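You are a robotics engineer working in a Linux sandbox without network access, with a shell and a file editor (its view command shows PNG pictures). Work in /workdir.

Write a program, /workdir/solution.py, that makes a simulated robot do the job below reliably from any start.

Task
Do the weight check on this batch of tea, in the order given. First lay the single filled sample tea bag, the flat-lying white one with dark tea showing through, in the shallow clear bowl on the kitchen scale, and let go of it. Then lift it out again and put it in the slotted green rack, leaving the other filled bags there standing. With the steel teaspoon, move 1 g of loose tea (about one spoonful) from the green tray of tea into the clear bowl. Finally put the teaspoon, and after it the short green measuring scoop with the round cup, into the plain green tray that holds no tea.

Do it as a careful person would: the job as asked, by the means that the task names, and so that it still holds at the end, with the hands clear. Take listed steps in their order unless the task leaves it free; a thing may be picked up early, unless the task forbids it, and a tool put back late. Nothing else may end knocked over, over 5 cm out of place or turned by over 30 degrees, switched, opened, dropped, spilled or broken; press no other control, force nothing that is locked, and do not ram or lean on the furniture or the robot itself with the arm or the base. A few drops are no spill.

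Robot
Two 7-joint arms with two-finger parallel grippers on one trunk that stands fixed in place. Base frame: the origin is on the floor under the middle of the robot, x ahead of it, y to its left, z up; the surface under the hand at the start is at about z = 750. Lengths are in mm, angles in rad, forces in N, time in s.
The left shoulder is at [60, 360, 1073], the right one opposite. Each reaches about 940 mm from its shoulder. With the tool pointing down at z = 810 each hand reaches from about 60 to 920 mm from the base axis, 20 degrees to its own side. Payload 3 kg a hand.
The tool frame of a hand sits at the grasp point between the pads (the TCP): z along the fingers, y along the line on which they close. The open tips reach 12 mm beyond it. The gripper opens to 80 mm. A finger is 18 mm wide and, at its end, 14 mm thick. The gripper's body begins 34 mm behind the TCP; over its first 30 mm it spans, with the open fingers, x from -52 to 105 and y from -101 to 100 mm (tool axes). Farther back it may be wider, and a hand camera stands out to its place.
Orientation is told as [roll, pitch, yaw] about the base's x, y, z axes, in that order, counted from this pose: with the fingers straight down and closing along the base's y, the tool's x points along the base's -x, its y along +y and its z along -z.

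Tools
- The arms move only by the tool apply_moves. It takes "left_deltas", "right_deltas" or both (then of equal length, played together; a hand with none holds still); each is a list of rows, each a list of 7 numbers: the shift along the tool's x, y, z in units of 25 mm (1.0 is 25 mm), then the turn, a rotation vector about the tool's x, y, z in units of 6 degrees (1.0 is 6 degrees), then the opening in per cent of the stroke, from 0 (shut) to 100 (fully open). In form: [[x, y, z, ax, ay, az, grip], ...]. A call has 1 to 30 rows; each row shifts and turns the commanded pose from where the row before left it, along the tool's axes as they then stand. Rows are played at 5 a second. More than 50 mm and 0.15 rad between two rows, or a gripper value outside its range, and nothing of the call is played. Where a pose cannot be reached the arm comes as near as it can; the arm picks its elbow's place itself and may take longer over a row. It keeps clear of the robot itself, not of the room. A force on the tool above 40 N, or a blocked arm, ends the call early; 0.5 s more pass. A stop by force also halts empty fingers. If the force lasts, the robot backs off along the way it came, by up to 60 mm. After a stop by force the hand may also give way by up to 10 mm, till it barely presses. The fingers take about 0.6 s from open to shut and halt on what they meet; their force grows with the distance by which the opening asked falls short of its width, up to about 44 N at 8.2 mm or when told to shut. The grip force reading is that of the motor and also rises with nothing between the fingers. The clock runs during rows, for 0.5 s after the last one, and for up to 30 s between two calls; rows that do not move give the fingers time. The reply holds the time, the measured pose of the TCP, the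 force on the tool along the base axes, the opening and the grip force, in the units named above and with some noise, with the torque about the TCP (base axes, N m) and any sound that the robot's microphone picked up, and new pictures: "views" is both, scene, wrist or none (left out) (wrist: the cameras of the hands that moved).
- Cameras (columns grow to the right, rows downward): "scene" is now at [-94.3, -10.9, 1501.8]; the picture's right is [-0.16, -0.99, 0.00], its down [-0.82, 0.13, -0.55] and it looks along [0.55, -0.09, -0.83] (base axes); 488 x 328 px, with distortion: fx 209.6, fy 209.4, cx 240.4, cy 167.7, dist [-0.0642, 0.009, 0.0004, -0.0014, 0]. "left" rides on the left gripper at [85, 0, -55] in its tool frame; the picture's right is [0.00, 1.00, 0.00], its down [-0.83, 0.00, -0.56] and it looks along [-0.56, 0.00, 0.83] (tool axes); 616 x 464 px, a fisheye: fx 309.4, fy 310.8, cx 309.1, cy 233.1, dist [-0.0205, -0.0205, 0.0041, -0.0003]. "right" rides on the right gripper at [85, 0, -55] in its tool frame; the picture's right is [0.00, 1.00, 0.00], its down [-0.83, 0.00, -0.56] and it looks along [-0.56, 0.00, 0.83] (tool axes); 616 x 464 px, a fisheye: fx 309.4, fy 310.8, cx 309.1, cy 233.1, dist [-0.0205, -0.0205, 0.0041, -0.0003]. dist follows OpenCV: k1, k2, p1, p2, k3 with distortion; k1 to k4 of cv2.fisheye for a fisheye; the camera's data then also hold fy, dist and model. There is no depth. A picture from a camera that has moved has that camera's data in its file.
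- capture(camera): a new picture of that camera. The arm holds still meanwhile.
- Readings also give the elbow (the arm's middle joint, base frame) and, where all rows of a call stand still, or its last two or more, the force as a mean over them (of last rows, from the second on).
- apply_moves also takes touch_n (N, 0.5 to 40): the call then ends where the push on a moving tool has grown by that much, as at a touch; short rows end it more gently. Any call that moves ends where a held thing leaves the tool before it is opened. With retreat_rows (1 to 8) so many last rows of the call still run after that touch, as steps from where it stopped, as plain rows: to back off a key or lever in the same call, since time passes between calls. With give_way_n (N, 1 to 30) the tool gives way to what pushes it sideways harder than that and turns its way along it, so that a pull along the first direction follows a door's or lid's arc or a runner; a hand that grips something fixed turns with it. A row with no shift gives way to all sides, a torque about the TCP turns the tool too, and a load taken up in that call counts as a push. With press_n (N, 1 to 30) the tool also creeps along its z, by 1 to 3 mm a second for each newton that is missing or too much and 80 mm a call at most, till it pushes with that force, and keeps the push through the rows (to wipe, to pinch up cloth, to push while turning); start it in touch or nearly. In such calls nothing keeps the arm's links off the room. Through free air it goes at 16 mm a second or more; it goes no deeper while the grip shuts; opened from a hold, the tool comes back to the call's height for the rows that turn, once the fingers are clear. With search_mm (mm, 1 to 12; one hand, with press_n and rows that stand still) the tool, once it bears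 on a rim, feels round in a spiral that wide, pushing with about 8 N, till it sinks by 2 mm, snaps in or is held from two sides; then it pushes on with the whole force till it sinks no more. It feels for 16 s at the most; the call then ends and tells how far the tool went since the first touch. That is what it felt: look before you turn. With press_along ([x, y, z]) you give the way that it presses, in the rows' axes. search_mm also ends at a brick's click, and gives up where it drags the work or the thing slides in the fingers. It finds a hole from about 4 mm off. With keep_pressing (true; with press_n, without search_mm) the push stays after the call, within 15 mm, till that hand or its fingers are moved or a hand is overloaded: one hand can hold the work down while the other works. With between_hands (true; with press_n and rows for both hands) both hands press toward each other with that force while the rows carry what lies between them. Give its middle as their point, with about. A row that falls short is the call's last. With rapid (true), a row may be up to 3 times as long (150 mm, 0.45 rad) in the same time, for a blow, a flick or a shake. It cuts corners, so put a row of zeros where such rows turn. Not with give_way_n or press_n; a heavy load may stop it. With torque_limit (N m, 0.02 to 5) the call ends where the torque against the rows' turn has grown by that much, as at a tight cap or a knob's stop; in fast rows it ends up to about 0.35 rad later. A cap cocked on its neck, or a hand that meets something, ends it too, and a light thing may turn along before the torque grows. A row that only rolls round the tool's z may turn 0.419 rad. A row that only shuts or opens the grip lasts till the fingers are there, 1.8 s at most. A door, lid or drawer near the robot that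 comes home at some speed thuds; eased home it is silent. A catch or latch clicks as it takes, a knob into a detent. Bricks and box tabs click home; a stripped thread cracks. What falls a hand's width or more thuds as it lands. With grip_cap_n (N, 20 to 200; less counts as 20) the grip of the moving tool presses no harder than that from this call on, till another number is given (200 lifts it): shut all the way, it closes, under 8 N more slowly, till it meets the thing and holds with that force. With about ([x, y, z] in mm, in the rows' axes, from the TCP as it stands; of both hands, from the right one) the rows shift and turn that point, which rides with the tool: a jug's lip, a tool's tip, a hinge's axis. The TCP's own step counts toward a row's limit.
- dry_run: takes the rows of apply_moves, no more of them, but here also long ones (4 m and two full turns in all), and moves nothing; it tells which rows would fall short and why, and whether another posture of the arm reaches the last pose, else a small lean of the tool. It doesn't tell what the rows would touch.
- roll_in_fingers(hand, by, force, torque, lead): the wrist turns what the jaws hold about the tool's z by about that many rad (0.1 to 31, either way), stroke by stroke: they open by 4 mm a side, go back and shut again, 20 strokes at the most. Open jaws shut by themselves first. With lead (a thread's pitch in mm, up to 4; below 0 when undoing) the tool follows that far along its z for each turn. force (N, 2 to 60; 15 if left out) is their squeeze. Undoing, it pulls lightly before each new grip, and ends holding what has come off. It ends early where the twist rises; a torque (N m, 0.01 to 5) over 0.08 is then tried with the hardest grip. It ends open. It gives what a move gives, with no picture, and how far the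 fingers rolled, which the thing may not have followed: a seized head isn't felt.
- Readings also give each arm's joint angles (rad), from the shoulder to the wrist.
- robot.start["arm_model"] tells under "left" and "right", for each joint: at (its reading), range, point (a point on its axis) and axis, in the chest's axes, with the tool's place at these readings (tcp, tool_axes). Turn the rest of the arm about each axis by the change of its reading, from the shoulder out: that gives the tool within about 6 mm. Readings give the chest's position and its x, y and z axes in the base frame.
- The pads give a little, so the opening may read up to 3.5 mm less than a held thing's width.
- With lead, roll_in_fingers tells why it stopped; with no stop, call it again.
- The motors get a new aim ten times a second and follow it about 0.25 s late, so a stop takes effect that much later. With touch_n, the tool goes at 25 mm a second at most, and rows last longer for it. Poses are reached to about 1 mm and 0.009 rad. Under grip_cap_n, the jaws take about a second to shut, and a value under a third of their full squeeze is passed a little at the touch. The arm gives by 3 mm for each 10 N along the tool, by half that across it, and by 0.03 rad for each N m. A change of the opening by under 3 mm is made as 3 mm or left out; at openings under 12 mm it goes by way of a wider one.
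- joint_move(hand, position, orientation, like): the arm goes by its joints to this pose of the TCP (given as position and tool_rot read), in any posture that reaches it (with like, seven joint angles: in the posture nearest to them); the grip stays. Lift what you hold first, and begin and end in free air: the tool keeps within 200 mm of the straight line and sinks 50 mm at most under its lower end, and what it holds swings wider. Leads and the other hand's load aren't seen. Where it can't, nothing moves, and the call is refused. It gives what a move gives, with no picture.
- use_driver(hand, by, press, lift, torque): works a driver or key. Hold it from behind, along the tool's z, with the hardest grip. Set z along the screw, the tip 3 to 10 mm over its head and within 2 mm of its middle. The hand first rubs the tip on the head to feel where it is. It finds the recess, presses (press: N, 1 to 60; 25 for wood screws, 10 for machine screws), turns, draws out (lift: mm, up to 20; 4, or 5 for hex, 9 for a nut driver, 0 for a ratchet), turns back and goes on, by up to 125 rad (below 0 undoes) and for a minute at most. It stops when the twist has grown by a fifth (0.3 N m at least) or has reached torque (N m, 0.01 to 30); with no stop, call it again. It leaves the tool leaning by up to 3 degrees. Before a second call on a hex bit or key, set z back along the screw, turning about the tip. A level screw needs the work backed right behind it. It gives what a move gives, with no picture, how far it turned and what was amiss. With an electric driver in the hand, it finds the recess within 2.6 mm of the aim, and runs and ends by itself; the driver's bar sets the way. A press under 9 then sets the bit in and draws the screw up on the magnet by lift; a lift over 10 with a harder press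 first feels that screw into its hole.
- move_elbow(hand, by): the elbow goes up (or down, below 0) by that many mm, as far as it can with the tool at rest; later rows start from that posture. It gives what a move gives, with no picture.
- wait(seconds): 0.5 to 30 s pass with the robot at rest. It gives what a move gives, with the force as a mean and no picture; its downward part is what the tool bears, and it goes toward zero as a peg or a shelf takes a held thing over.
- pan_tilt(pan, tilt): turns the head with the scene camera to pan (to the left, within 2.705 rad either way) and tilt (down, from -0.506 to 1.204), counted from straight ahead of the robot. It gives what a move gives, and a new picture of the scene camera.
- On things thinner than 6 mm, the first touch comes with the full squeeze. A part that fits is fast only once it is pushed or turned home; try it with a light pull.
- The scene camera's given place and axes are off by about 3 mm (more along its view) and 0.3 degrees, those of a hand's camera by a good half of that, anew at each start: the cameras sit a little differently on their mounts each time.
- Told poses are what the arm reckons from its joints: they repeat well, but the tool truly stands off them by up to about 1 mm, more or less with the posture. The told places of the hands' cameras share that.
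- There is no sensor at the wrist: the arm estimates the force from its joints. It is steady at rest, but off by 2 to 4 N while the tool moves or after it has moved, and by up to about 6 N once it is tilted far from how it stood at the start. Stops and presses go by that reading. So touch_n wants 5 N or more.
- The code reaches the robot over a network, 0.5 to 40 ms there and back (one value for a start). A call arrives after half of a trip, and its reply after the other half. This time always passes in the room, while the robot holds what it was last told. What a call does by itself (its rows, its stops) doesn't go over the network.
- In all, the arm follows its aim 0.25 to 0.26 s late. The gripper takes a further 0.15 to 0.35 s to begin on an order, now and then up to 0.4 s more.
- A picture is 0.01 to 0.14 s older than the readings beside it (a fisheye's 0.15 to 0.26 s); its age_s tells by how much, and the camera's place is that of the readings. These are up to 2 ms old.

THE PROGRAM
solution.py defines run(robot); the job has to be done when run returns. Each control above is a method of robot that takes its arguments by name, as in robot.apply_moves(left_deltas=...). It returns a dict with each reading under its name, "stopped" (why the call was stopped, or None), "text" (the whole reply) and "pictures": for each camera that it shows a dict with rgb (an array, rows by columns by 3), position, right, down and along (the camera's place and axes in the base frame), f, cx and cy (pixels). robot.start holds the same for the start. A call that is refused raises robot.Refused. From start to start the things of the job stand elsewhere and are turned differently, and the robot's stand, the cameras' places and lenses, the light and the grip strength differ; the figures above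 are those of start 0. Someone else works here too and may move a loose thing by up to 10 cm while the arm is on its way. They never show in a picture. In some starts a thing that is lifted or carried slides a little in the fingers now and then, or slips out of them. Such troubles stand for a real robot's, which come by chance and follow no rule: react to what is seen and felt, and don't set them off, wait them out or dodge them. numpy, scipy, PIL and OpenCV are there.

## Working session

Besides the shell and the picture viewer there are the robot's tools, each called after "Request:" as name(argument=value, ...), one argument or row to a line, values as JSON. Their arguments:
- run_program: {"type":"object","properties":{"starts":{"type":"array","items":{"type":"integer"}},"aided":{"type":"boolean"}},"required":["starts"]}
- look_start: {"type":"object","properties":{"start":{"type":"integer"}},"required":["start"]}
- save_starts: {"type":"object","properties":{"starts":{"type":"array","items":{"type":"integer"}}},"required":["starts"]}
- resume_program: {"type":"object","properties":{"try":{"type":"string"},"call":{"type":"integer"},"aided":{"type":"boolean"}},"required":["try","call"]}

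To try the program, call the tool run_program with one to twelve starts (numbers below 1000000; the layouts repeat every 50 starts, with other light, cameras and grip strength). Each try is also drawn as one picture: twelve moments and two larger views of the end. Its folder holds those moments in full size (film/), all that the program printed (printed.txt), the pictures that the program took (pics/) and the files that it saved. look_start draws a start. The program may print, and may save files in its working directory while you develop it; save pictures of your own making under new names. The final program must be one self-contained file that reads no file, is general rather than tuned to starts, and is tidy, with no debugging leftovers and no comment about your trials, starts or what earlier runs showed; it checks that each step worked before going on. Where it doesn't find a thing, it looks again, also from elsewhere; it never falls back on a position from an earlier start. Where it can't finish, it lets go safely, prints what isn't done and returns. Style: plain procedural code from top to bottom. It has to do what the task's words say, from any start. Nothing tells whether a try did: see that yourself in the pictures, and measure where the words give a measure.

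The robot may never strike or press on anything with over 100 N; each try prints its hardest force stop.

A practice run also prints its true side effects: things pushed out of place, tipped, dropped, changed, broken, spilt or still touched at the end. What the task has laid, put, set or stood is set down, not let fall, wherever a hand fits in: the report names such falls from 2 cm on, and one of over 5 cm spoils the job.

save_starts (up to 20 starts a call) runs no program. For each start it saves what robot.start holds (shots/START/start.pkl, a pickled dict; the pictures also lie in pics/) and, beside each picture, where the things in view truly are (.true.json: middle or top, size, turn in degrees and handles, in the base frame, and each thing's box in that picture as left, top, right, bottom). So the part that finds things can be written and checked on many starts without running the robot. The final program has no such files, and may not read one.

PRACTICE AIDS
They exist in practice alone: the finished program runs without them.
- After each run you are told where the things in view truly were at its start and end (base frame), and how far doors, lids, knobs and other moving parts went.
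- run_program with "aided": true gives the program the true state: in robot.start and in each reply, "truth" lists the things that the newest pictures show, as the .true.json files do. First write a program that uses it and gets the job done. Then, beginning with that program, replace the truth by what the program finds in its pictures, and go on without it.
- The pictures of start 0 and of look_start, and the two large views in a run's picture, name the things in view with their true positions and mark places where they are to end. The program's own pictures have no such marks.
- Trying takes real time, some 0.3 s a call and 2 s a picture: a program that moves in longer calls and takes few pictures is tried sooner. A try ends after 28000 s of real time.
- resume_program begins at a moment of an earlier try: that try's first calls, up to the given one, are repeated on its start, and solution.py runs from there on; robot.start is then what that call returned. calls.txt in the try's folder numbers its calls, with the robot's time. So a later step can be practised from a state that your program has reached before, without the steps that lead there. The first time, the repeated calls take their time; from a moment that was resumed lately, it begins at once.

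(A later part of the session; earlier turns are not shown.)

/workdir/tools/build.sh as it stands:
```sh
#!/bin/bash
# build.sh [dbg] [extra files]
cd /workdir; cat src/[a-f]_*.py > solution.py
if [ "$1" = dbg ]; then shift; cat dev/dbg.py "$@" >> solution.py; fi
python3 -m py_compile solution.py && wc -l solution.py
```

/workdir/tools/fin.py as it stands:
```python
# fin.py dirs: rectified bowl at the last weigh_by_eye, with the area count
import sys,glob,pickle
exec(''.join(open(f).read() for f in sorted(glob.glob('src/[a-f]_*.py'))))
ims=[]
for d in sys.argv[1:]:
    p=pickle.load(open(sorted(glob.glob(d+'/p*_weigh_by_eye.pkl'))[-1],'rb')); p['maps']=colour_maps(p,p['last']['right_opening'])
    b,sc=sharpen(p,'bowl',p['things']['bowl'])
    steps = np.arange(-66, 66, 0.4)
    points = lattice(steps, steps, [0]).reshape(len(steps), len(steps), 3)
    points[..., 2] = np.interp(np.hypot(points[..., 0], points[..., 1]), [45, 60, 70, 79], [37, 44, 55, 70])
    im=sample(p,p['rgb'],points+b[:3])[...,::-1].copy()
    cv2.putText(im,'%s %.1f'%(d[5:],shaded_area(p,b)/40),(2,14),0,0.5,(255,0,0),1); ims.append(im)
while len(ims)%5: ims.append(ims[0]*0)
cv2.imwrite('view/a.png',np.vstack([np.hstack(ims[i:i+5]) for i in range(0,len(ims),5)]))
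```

Request:
run_program(
  starts=[368,418,303,307,311,316,304,315],
  aided=true,
)

```text
start 368: the program ran to its end; ended at 519 s after 342 calls; force stops 0; side effects: none; picture: runs/069_start368/film.png
truly, at the start (base frame, mm): sample tea bag middle [490.0, 17.0, 757.0], turned -90.0 degrees; weighing bowl middle [629.0, -364.0, 801.0], turned -90.0 degrees; slotted rack middle [701.0, 215.0, 781.0], turned -90.0 degrees; teaspoon middle [443.0, -277.0, 757.0], turned -104.0 degrees; tea tray middle [702.0, -180.0, 780.0], turned -88.0 degrees; bright green tray middle [691.0, -14.0, 780.0], turned -87.0 degrees; measuring scoop middle [439.0, -522.0, 763.0], turned -66.0 degrees; tare button middle [539.0, -351.0, 772.0], slid to -0.0 (shut 0.0, open 2.0); filled tea bag middle [603.0, 123.0, 825.0], turned -89.0 degrees; power button middle [545.0, -331.0, 772.0], slid to -0.0 (shut 0.0, open 2.0); filled tea bag middle [623.0, 124.0, 825.0], turned -90.0 degrees; filled tea bag middle [640.0, 123.0, 824.0], turned -89.0 degrees; filled tea bag middle [657.0, 122.0, 826.0], turned -90.0 degrees; filled tea bag middle [678.0, 123.0, 825.0], turned -91.0 degrees; kitchen scale middle [606.0, -358.0, 766.0], turned -105.0 degrees; filled tea bag middle [695.0, 123.0, 825.0], turned -90.0 degrees
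truly, at the end (base frame, mm): sample tea bag middle [547.0, 168.0, 781.0]; weighing bowl middle [629.0, -364.0, 801.0], turned -90.0 degrees; slotted rack middle [701.0, 216.0, 781.0], turned -90.0 degrees; teaspoon middle [720.0, -40.0, 761.0], turned 3.0 degrees; tea tray middle [702.0, -180.0, 780.0], turned -88.0 degrees; bright green tray middle [692.0, -14.0, 780.0], turned -87.0 degrees; measuring scoop middle [616.0, -16.0, 767.0], turned -175.0 degrees; power button middle [545.0, -331.0, 772.0], slid to -0.0 (shut 0.0, open 2.0); tare button middle [539.0, -351.0, 772.0], slid to -0.0 (shut 0.0, open 2.0); kitchen scale middle [606.0, -358.0, 766.0], turned -105.0 degrees; empty tea bag middle [576.0, -502.0, 756.0]; empty tea bag middle [577.0, -506.0, 758.0]; empty tea bag middle [587.0, -516.0, 757.0]; empty tea bag middle [666.0, -515.0, 797.0]; pink basket middle [647.0, -512.0, 786.0], turned -91.0 degrees; bag bundle middle [695.0, -514.0, 798.0], turned -91.0 degrees
truly, parts that move: tare button slides from 0 (shut) to 2 (open) mm: -0 at the start, -0 to -0 on the way, -0 at the end; power button slides from 0 (shut) to 2 (open) mm: -0 at the start, -0 to -0 on the way, -0 at the end
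dose_tea: stopped in row 4 (right hand): the held thing left the tool; the commanded pose is now the measured one
tea in the bowl: about 0.95 g
done

start 418: the program ran to its end; ended at 566 s after 337 calls; force stops 0; side effects: none; picture: runs/069_start418/film.png
truly, at the start (base frame, mm): sample tea bag middle [490.0, 17.0, 757.0], turned -90.0 degrees; weighing bowl middle [629.0, -364.0, 801.0], turned -90.0 degrees; slotted rack middle [701.0, 215.0, 781.0], turned -90.0 degrees; teaspoon middle [443.0, -277.0, 757.0], turned -104.0 degrees; tea tray middle [702.0, -180.0, 780.0], turned -88.0 degrees; bright green tray middle [691.0, -14.0, 780.0], turned -87.0 degrees; measuring scoop middle [439.0, -522.0, 763.0], turned -66.0 degrees; filled tea bag middle [623.0, 124.0, 825.0], turned -90.0 degrees; filled tea bag middle [640.0, 123.0, 824.0], turned -89.0 degrees; filled tea bag middle [603.0, 123.0, 825.0], turned -89.0 degrees; filled tea bag middle [657.0, 122.0, 826.0], turned -90.0 degrees; filled tea bag middle [678.0, 123.0, 825.0], turned -91.0 degrees; filled tea bag middle [695.0, 123.0, 825.0], turned -90.0 degrees; filled tea bag middle [627.0, 199.0, 826.0], turned -91.0 degrees; filled tea bag middle [610.0, 200.0, 825.0], turned -89.0 degrees; filled tea bag middle [717.0, 124.0, 824.0], turned -91.0 degrees
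truly, at the end (base frame, mm): sample tea bag middle [543.0, 168.0, 781.0]; weighing bowl middle [629.0, -364.0, 801.0], turned -90.0 degrees; slotted rack middle [701.0, 216.0, 781.0], turned -90.0 degrees; teaspoon middle [721.0, -39.0, 761.0], turned 2.0 degrees; tea tray middle [702.0, -180.0, 780.0], turned -88.0 degrees; bright green tray middle [690.0, -14.0, 780.0], turned -87.0 degrees; measuring scoop middle [603.0, -14.0, 767.0], turned 164.0 degrees; power button middle [545.0, -331.0, 772.0], slid to -0.0 (shut 0.0, open 2.0); tare button middle [539.0, -351.0, 772.0], slid to -0.0 (shut 0.0, open 2.0); kitchen scale middle [606.0, -358.0, 766.0], turned -105.0 degrees; empty tea bag middle [576.0, -502.0, 756.0]; empty tea bag middle [577.0, -506.0, 758.0]; empty tea bag middle [587.0, -516.0, 757.0]; empty tea bag middle [666.0, -515.0, 797.0]; pink basket middle [647.0, -512.0, 786.0], turned -91.0 degrees; bag bundle middle [695.0, -514.0, 798.0], turned -91.0 degrees
truly, parts that move: tare button slides from 0 (shut) to 2 (open) mm: -0 at the start, -0 to -0 on the way, -0 at the end; power button slides from 0 (shut) to 2 (open) mm: -0 at the start, -0 to -0 on the way, -0 at the end
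tea in the bowl: about 0.90 g
done

start 303: the program ran to its end; ended at 537 s after 341 calls; force stops 0; side effects: none; picture: runs/069_start303/film.png
truly, at the start (base frame, mm): sample tea bag middle [490.0, 67.0, 757.0], turned -90.0 degrees; weighing bowl middle [629.0, -314.0, 801.0], turned -90.0 degrees; slotted rack middle [701.0, 265.0, 781.0], turned -90.0 degrees; teaspoon middle [432.0, -69.0, 757.0], turned 101.0 degrees; tea tray middle [702.0, -130.0, 780.0], turned -89.0 degrees; bright green tray middle [691.0, 36.0, 780.0], turned -87.0 degrees; measuring scoop middle [460.0, -320.0, 763.0], turned 92.0 degrees; filled tea bag middle [603.0, 173.0, 825.0], turned -89.0 degrees; filled tea bag middle [623.0, 173.0, 825.0], turned -90.0 degrees; filled tea bag middle [610.0, 249.0, 825.0], turned -89.0 degrees; filled tea bag middle [640.0, 173.0, 824.0], turned -89.0 degrees; filled tea bag middle [627.0, 249.0, 826.0], turned -91.0 degrees; filled tea bag middle [657.0, 172.0, 826.0], turned -90.0 degrees; filled tea bag middle [648.0, 249.0, 824.0], turned -89.0 degrees; filled tea bag middle [678.0, 173.0, 825.0], turned -91.0 degrees; filled tea bag middle [665.0, 247.0, 825.0], turned -89.0 degrees
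truly, at the end (base frame, mm): sample tea bag middle [547.0, 218.0, 781.0]; weighing bowl middle [629.0, -314.0, 801.0], turned -90.0 degrees; slotted rack middle [701.0, 265.0, 781.0], turned -90.0 degrees; teaspoon middle [716.0, 12.0, 761.0], turned 3.0 degrees; tea tray middle [702.0, -130.0, 780.0], turned -89.0 degrees; bright green tray middle [691.0, 36.0, 780.0], turned -87.0 degrees; measuring scoop middle [606.0, 39.0, 767.0], turned 167.0 degrees; tare button middle [539.0, -301.0, 772.0], slid to -0.0 (shut 0.0, open 2.0); power button middle [545.0, -281.0, 772.0], slid to -0.0 (shut 0.0, open 2.0); kitchen scale middle [606.0, -308.0, 766.0], turned -105.0 degrees; empty tea bag middle [576.0, -452.0, 756.0]; empty tea bag middle [577.0, -457.0, 758.0]; empty tea bag middle [587.0, -466.0, 757.0]; empty tea bag middle [666.0, -466.0, 797.0]; pink basket middle [647.0, -463.0, 786.0], turned -91.0 degrees; bag bundle middle [695.0, -464.0, 798.0], turned -91.0 degrees
truly, parts that move: tare button slides from 0 (shut) to 2 (open) mm: -0 at the start, -0 to -0 on the way, -0 at the end; power button slides from 0 (shut) to 2 (open) mm: -0 at the start, -0 to -0 on the way, -0 at the end
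tea in the bowl: about 0.93 g
done

start 307: the program ran to its end; ended at 510 s after 330 calls; force stops 0; side effects: none; picture: runs/069_start307/film.png
truly, at the start (base frame, mm): sample tea bag middle [490.0, 67.0, 757.0], turned -90.0 degrees; weighing bowl middle [629.0, -314.0, 801.0], turned -90.0 degrees; slotted rack middle [701.0, 265.0, 781.0], turned -90.0 degrees; teaspoon middle [504.0, -53.0, 757.0], turned 88.0 degrees; tea tray middle [702.0, -130.0, 780.0], turned -88.0 degrees; bright green tray middle [691.0, 36.0, 780.0], turned -87.0 degrees; measuring scoop middle [451.0, -335.0, 763.0], turned 69.0 degrees; filled tea bag middle [603.0, 173.0, 825.0], turned -89.0 degrees; filled tea bag middle [623.0, 174.0, 825.0], turned -90.0 degrees; filled tea bag middle [610.0, 250.0, 825.0], turned -89.0 degrees; filled tea bag middle [640.0, 173.0, 824.0], turned -89.0 degrees; filled tea bag middle [627.0, 249.0, 826.0], turned -91.0 degrees; filled tea bag middle [657.0, 172.0, 826.0], turned -90.0 degrees; filled tea bag middle [647.0, 249.0, 824.0], turned -89.0 degrees; filled tea bag middle [678.0, 173.0, 825.0], turned -91.0 degrees; filled tea bag middle [665.0, 247.0, 825.0], turned -89.0 degrees
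truly, at the end (base frame, mm): sample tea bag middle [548.0, 221.0, 781.0]; weighing bowl middle [629.0, -314.0, 801.0], turned -90.0 degrees; slotted rack middle [701.0, 266.0, 781.0], turned -90.0 degrees; teaspoon middle [720.0, 13.0, 761.0], turned 4.0 degrees; tea tray middle [702.0, -130.0, 780.0], turned -88.0 degrees; bright green tray middle [691.0, 36.0, 780.0], turned -87.0 degrees; measuring scoop middle [625.0, 39.0, 767.0], turned 21.0 degrees; tare button middle [539.0, -301.0, 772.0], slid to -0.0 (shut 0.0, open 2.0); power button middle [545.0, -281.0, 772.0], slid to -0.0 (shut 0.0, open 2.0); kitchen scale middle [606.0, -308.0, 766.0], turned -105.0 degrees; empty tea bag middle [576.0, -452.0, 756.0]; empty tea bag middle [577.0, -456.0, 758.0]; empty tea bag middle [587.0, -466.0, 757.0]; empty tea bag middle [666.0, -465.0, 797.0]; pink basket middle [647.0, -462.0, 786.0], turned -91.0 degrees; bag bundle middle [695.0, -464.0, 798.0], turned -91.0 degrees
truly, parts that move: tare button slides from 0 (shut) to 2 (open) mm: -0 at the start, -0 to -0 on the way, -0 at the end; power button slides from 0 (shut) to 2 (open) mm: -0 at the start, -0 to -0 on the way, -0 at the end
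tea in the bowl: about 1.04 g
done

start 311: the program ran to its end; ended at 541 s after 343 calls; force stops 0; side effects: none; picture: runs/069_start311/film.png
truly, at the start (base frame, mm): sample tea bag middle [490.0, 67.0, 757.0], turned -90.0 degrees; weighing bowl middle [629.0, -314.0, 801.0], turned -90.0 degrees; slotted rack middle [701.0, 265.0, 781.0], turned -90.0 degrees; teaspoon middle [454.0, -58.0, 757.0], turned -48.0 degrees; tea tray middle [702.0, -130.0, 780.0], turned -89.0 degrees; bright green tray middle [691.0, 36.0, 780.0], turned -87.0 degrees; measuring scoop middle [447.0, -302.0, 763.0], turned -103.0 degrees; filled tea bag middle [603.0, 173.0, 825.0], turned -89.0 degrees; filled tea bag middle [623.0, 173.0, 825.0], turned -90.0 degrees; filled tea bag middle [640.0, 173.0, 824.0], turned -89.0 degrees; filled tea bag middle [657.0, 172.0, 826.0], turned -90.0 degrees; filled tea bag middle [678.0, 173.0, 825.0], turned -91.0 degrees; filled tea bag middle [610.0, 249.0, 825.0], turned -89.0 degrees; filled tea bag middle [627.0, 249.0, 826.0], turned -91.0 degrees; filled tea bag middle [695.0, 173.0, 825.0], turned -90.0 degrees; filled tea bag middle [648.0, 249.0, 824.0], turned -89.0 degrees
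truly, at the end (base frame, mm): sample tea bag middle [546.0, 214.0, 781.0]; weighing bowl middle [629.0, -314.0, 801.0], turned -90.0 degrees; slotted rack middle [701.0, 265.0, 781.0], turned -90.0 degrees; teaspoon middle [721.0, 13.0, 761.0], turned 3.0 degrees; tea tray middle [702.0, -130.0, 780.0], turned -89.0 degrees; bright green tray middle [691.0, 36.0, 780.0], turned -87.0 degrees; measuring scoop middle [628.0, 33.0, 767.0], turned 4.0 degrees; tare button middle [539.0, -301.0, 772.0], slid to -0.0 (shut 0.0, open 2.0); power button middle [545.0, -281.0, 772.0], slid to -0.0 (shut 0.0, open 2.0); kitchen scale middle [606.0, -308.0, 766.0], turned -105.0 degrees; empty tea bag middle [576.0, -452.0, 756.0]; empty tea bag middle [577.0, -457.0, 758.0]; empty tea bag middle [587.0, -466.0, 757.0]; empty tea bag middle [666.0, -466.0, 797.0]; pink basket middle [647.0, -463.0, 786.0], turned -91.0 degrees; bag bundle middle [695.0, -464.0, 798.0], turned -91.0 degrees
truly, parts that move: tare button slides from 0 (shut) to 2 (open) mm: -0 at the start, -0 to -0 on the way, -0 at the end; power button slides from 0 (shut) to 2 (open) mm: -0 at the start, -0 to -0 on the way, -0 at the end
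tea in the bowl: about 0.91 g
done

start 316: the program ran to its end; ended at 372 s after 236 calls; force stops 0; side effects: none; picture: runs/069_start316/film.png
truly, at the start (base frame, mm): sample tea bag middle [490.0, 67.0, 757.0], turned -90.0 degrees; weighing bowl middle [629.0, -314.0, 801.0], turned -90.0 degrees; slotted rack middle [701.0, 265.0, 781.0], turned -90.0 degrees; teaspoon middle [444.0, -133.0, 757.0], turned -173.0 degrees; tea tray middle [702.0, -130.0, 780.0], turned -89.0 degrees; bright green tray middle [691.0, 36.0, 780.0], turned -87.0 degrees; measuring scoop middle [450.0, -332.0, 763.0], turned -90.0 degrees; tare button middle [539.0, -301.0, 772.0], slid to -0.0 (shut 0.0, open 2.0); power button middle [545.0, -281.0, 772.0], slid to -0.0 (shut 0.0, open 2.0); kitchen scale middle [606.0, -308.0, 766.0], turned -105.0 degrees; empty tea bag middle [666.0, -466.0, 797.0]; bag bundle middle [695.0, -464.0, 798.0], turned -91.0 degrees; pink basket middle [647.0, -463.0, 786.0], turned -91.0 degrees; empty tea bag middle [576.0, -452.0, 756.0]; empty tea bag middle [577.0, -457.0, 758.0]; bag bundle middle [720.0, -465.0, 798.0], turned -92.0 degrees
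truly, at the end (base frame, mm): sample tea bag middle [549.0, 216.0, 781.0]; weighing bowl middle [629.0, -314.0, 801.0], turned -90.0 degrees; slotted rack middle [701.0, 265.0, 781.0], turned -90.0 degrees; teaspoon middle [717.0, 13.0, 761.0], turned 3.0 degrees; tea tray middle [702.0, -130.0, 780.0], turned -89.0 degrees; bright green tray middle [691.0, 36.0, 780.0], turned -87.0 degrees; measuring scoop middle [629.0, 34.0, 767.0], turned 4.0 degrees; tare button middle [539.0, -301.0, 772.0], slid to -0.0 (shut 0.0, open 2.0); power button middle [545.0, -281.0, 772.0], slid to -0.0 (shut 0.0, open 2.0); kitchen scale middle [606.0, -308.0, 766.0], turned -105.0 degrees; empty tea bag middle [577.0, -457.0, 758.0]; empty tea bag middle [587.0, -466.0, 757.0]; empty tea bag middle [666.0, -466.0, 797.0]; pink basket middle [647.0, -463.0, 786.0], turned -91.0 degrees; bag bundle middle [695.0, -464.0, 798.0], turned -91.0 degrees; filled tea bag middle [617.0, 324.0, 826.0], turned -89.0 degrees
truly, parts that move: tare button slides from 0 (shut) to 2 (open) mm: -0 at the start, -0 to -0 on the way, -0 at the end; power button slides from 0 (shut) to 2 (open) mm: -0 at the start, -0 to -0 on the way, -0 at the end
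tea in the bowl: about 1.01 g
done

start 304: the program ran to its end; ended at 384 s after 243 calls; force stops 0; side effects: none; picture: runs/069_start304/film.png
truly, at the start (base frame, mm): sample tea bag middle [540.0, 17.0, 757.0], turned -90.0 degrees; weighing bowl middle [679.0, -364.0, 801.0], turned -90.0 degrees; slotted rack middle [751.0, 215.0, 781.0], turned -90.0 degrees; teaspoon middle [505.0, -115.0, 757.0], turned 3.0 degrees; tea tray middle [752.0, -180.0, 780.0], turned -89.0 degrees; bright green tray middle [741.0, -14.0, 780.0], turned -87.0 degrees; measuring scoop middle [479.0, -360.0, 763.0], turned 37.0 degrees; filled tea bag middle [653.0, 123.0, 825.0], turned -89.0 degrees; filled tea bag middle [673.0, 123.0, 825.0], turned -90.0 degrees; filled tea bag middle [690.0, 123.0, 824.0], turned -89.0 degrees; filled tea bag middle [660.0, 199.0, 825.0], turned -89.0 degrees; filled tea bag middle [677.0, 198.0, 826.0], turned -91.0 degrees; filled tea bag middle [707.0, 122.0, 826.0], turned -90.0 degrees; filled tea bag middle [698.0, 199.0, 824.0], turned -89.0 degrees; filled tea bag middle [728.0, 123.0, 825.0], turned -91.0 degrees; filled tea bag middle [715.0, 197.0, 825.0], turned -89.0 degrees
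truly, at the end (base frame, mm): sample tea bag middle [597.0, 168.0, 781.0]; weighing bowl middle [679.0, -364.0, 801.0], turned -90.0 degrees; slotted rack middle [751.0, 215.0, 781.0], turned -90.0 degrees; teaspoon middle [771.0, -40.0, 761.0], turned 3.0 degrees; tea tray middle [752.0, -180.0, 780.0], turned -89.0 degrees; bright green tray middle [741.0, -14.0, 780.0], turned -87.0 degrees; measuring scoop middle [665.0, -4.0, 767.0], turned 93.0 degrees; power button middle [595.0, -331.0, 772.0], slid to -0.0 (shut 0.0, open 2.0); tare button middle [589.0, -351.0, 772.0], slid to -0.0 (shut 0.0, open 2.0); kitchen scale middle [656.0, -358.0, 766.0], turned -105.0 degrees; empty tea bag middle [627.0, -507.0, 758.0]; empty tea bag middle [637.0, -516.0, 757.0]; pink basket middle [697.0, -513.0, 786.0], turned -91.0 degrees; empty tea bag middle [716.0, -516.0, 797.0]; bag bundle middle [745.0, -514.0, 798.0], turned -91.0 degrees; filled tea bag middle [667.0, 274.0, 826.0], turned -89.0 degrees
truly, parts that move: tare button slides from 0 (shut) to 2 (open) mm: -0 at the start, -0 to -0 on the way, -0 at the end; power button slides from 0 (shut) to 2 (open) mm: -0 at the start, -0 to -0 on the way, -0 at the end
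tea in the bowl: about 0.96 g
done

start 315: the program ran to its end; ended at 446 s after 280 calls; force stops 0; side effects: none; picture: runs/069_start315/film.png
truly, at the start (base frame, mm): sample tea bag middle [540.0, 17.0, 757.0], turned -90.0 degrees; weighing bowl middle [679.0, -364.0, 801.0], turned -90.0 degrees; slotted rack middle [751.0, 215.0, 781.0], turned -90.0 degrees; teaspoon middle [486.0, -220.0, 757.0], turned 58.0 degrees; tea tray middle [752.0, -180.0, 780.0], turned -88.0 degrees; bright green tray middle [741.0, -14.0, 780.0], turned -87.0 degrees; measuring scoop middle [478.0, -410.0, 763.0], turned -48.0 degrees; filled tea bag middle [653.0, 123.0, 825.0], turned -89.0 degrees; filled tea bag middle [673.0, 124.0, 825.0], turned -90.0 degrees; filled tea bag middle [660.0, 200.0, 825.0], turned -89.0 degrees; filled tea bag middle [690.0, 123.0, 824.0], turned -89.0 degrees; filled tea bag middle [677.0, 199.0, 826.0], turned -91.0 degrees; filled tea bag middle [707.0, 122.0, 826.0], turned -90.0 degrees; filled tea bag middle [697.0, 199.0, 824.0], turned -89.0 degrees; filled tea bag middle [728.0, 123.0, 825.0], turned -91.0 degrees; filled tea bag middle [715.0, 197.0, 825.0], turned -89.0 degrees
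truly, at the end (base frame, mm): sample tea bag middle [590.0, 171.0, 781.0]; weighing bowl middle [679.0, -364.0, 801.0], turned -90.0 degrees; slotted rack middle [751.0, 215.0, 781.0], turned -90.0 degrees; teaspoon middle [771.0, -39.0, 761.0], turned 3.0 degrees; tea tray middle [752.0, -180.0, 780.0], turned -88.0 degrees; bright green tray middle [742.0, -14.0, 780.0], turned -87.0 degrees; measuring scoop middle [674.0, -6.0, 767.0], turned 57.0 degrees; power button middle [595.0, -331.0, 772.0], slid to -0.0 (shut 0.0, open 2.0); tare button middle [589.0, -351.0, 772.0], slid to -0.0 (shut 0.0, open 2.0); kitchen scale middle [656.0, -358.0, 766.0], turned -105.0 degrees; empty tea bag middle [627.0, -506.0, 758.0]; empty tea bag middle [637.0, -516.0, 757.0]; pink basket middle [697.0, -512.0, 786.0], turned -91.0 degrees; empty tea bag middle [716.0, -515.0, 797.0]; bag bundle middle [745.0, -514.0, 798.0], turned -91.0 degrees; filled tea bag middle [667.0, 274.0, 826.0], turned -89.0 degrees
truly, parts that move: tare button slides from 0 (shut) to 2 (open) mm: -0 at the start, -0 to -0 on the way, -0 at the end; power button slides from 0 (shut) to 2 (open) mm: -0 at the start, -0 to -0 on the way, -0 at the end
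tea in the bowl: about 0.98 g
done
```

```bash
cd /workdir; grep -H -E 'change_posture|!!' runs/069_*/log.txt | cut -c6-230; sed -i "s/colour_maps(p,p\['last'\]/colour_maps(p,p['gains'],p['last']/" tools/fin.py; python3 tools/fin.py runs/069_*
```

```text
069_start316/log.txt: 196.1    change_posture [ 563.6 -182.7  876.5  181.4   28.4   -0.1] .. -> None joints [0.24, 0.26, -0.03, 2.38, -1.43, 0.08, -1.55] hand [ 563.6 -183.   876.5  181.4   28.4    0.1]
069_start368/log.txt: 210.3     change_posture [ 457.  -144.4  820.7  180.1   20.2    0. ] .. -> None joints [0.4, 0.26, -0.04, 2.54, -1.46, 0.11, -1.34] hand [ 457.  -144.5  820.4  180.    20.     0.1]
069_start368/log.txt: 345.1   pick_up spoon .. !! Mishap('stopped in row 4 (right hand): the held thing left the tool; the commanded pose is now the measured one')
069_start368/log.txt: 397.4    change_posture [ 443.5 -184.7  830.3  181.9   19.9    0. ] .. -> None joints [0.26, 0.2, -0.0, 2.61, -1.6, 0.07, -1.33] hand [ 443.6 -184.6  830.2  181.7   19.8   -0.2]
069_start418/log.txt: 217.3     change_posture [ 449.1 -146.5  821.1  181.5   20.     0. ] .. -> None joints [0.39, 0.25, -0.03, 2.55, -1.5, 0.11, -1.33] hand [ 449.5 -146.1  821.2  181.5   19.9    0.2]
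```

View /workdir/view/a.png

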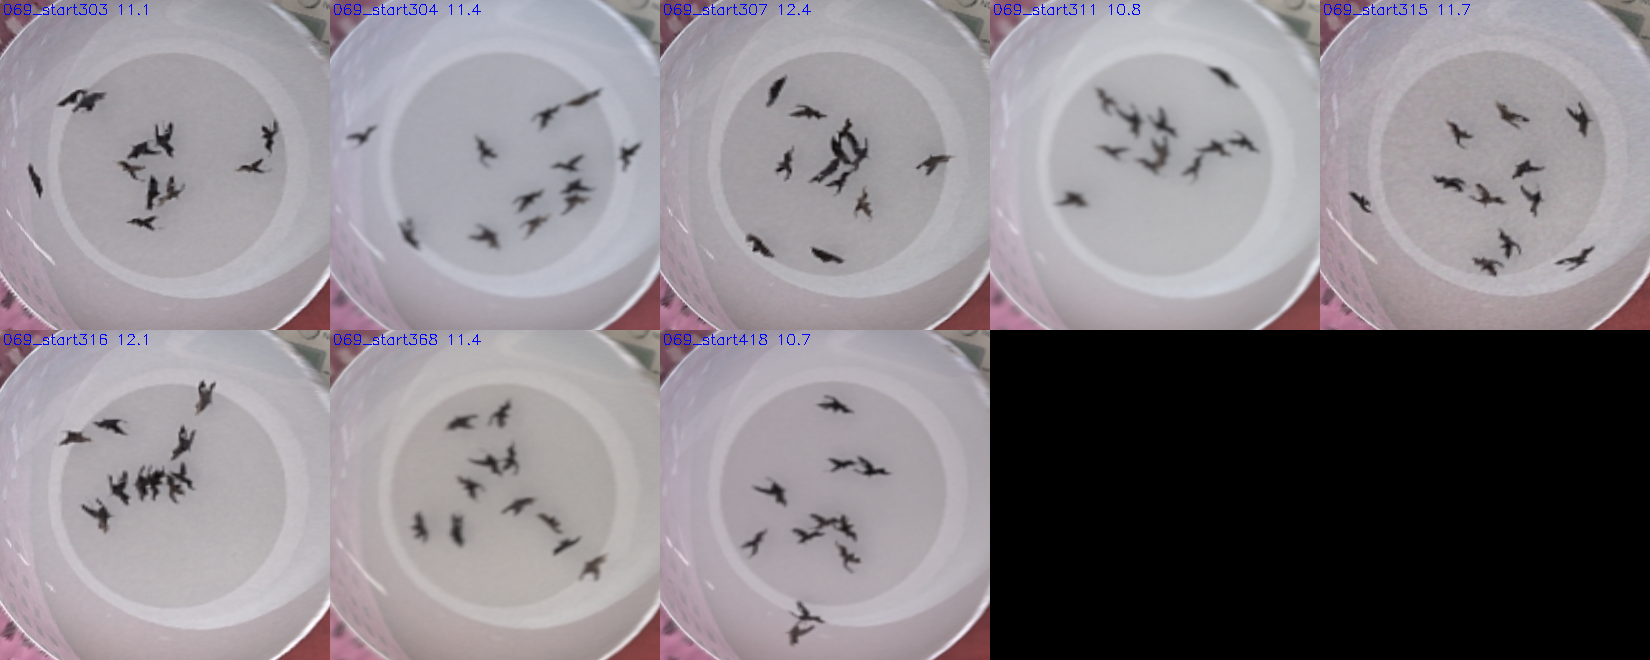

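```bash
cd /workdir; tools/build.sh; python3 -m pyflakes solution.py 2>/dev/null; grep -n -i -E 'truth|pickle|open\(|debug|start [0-9]|run [0-9]' solution.py; md5sum solution.py; cp solution.py dev/solution_clean_v1.py
```

```text
1233 solution.py
2a31f964828dc48f7690373a6217c10e  solution.py
```

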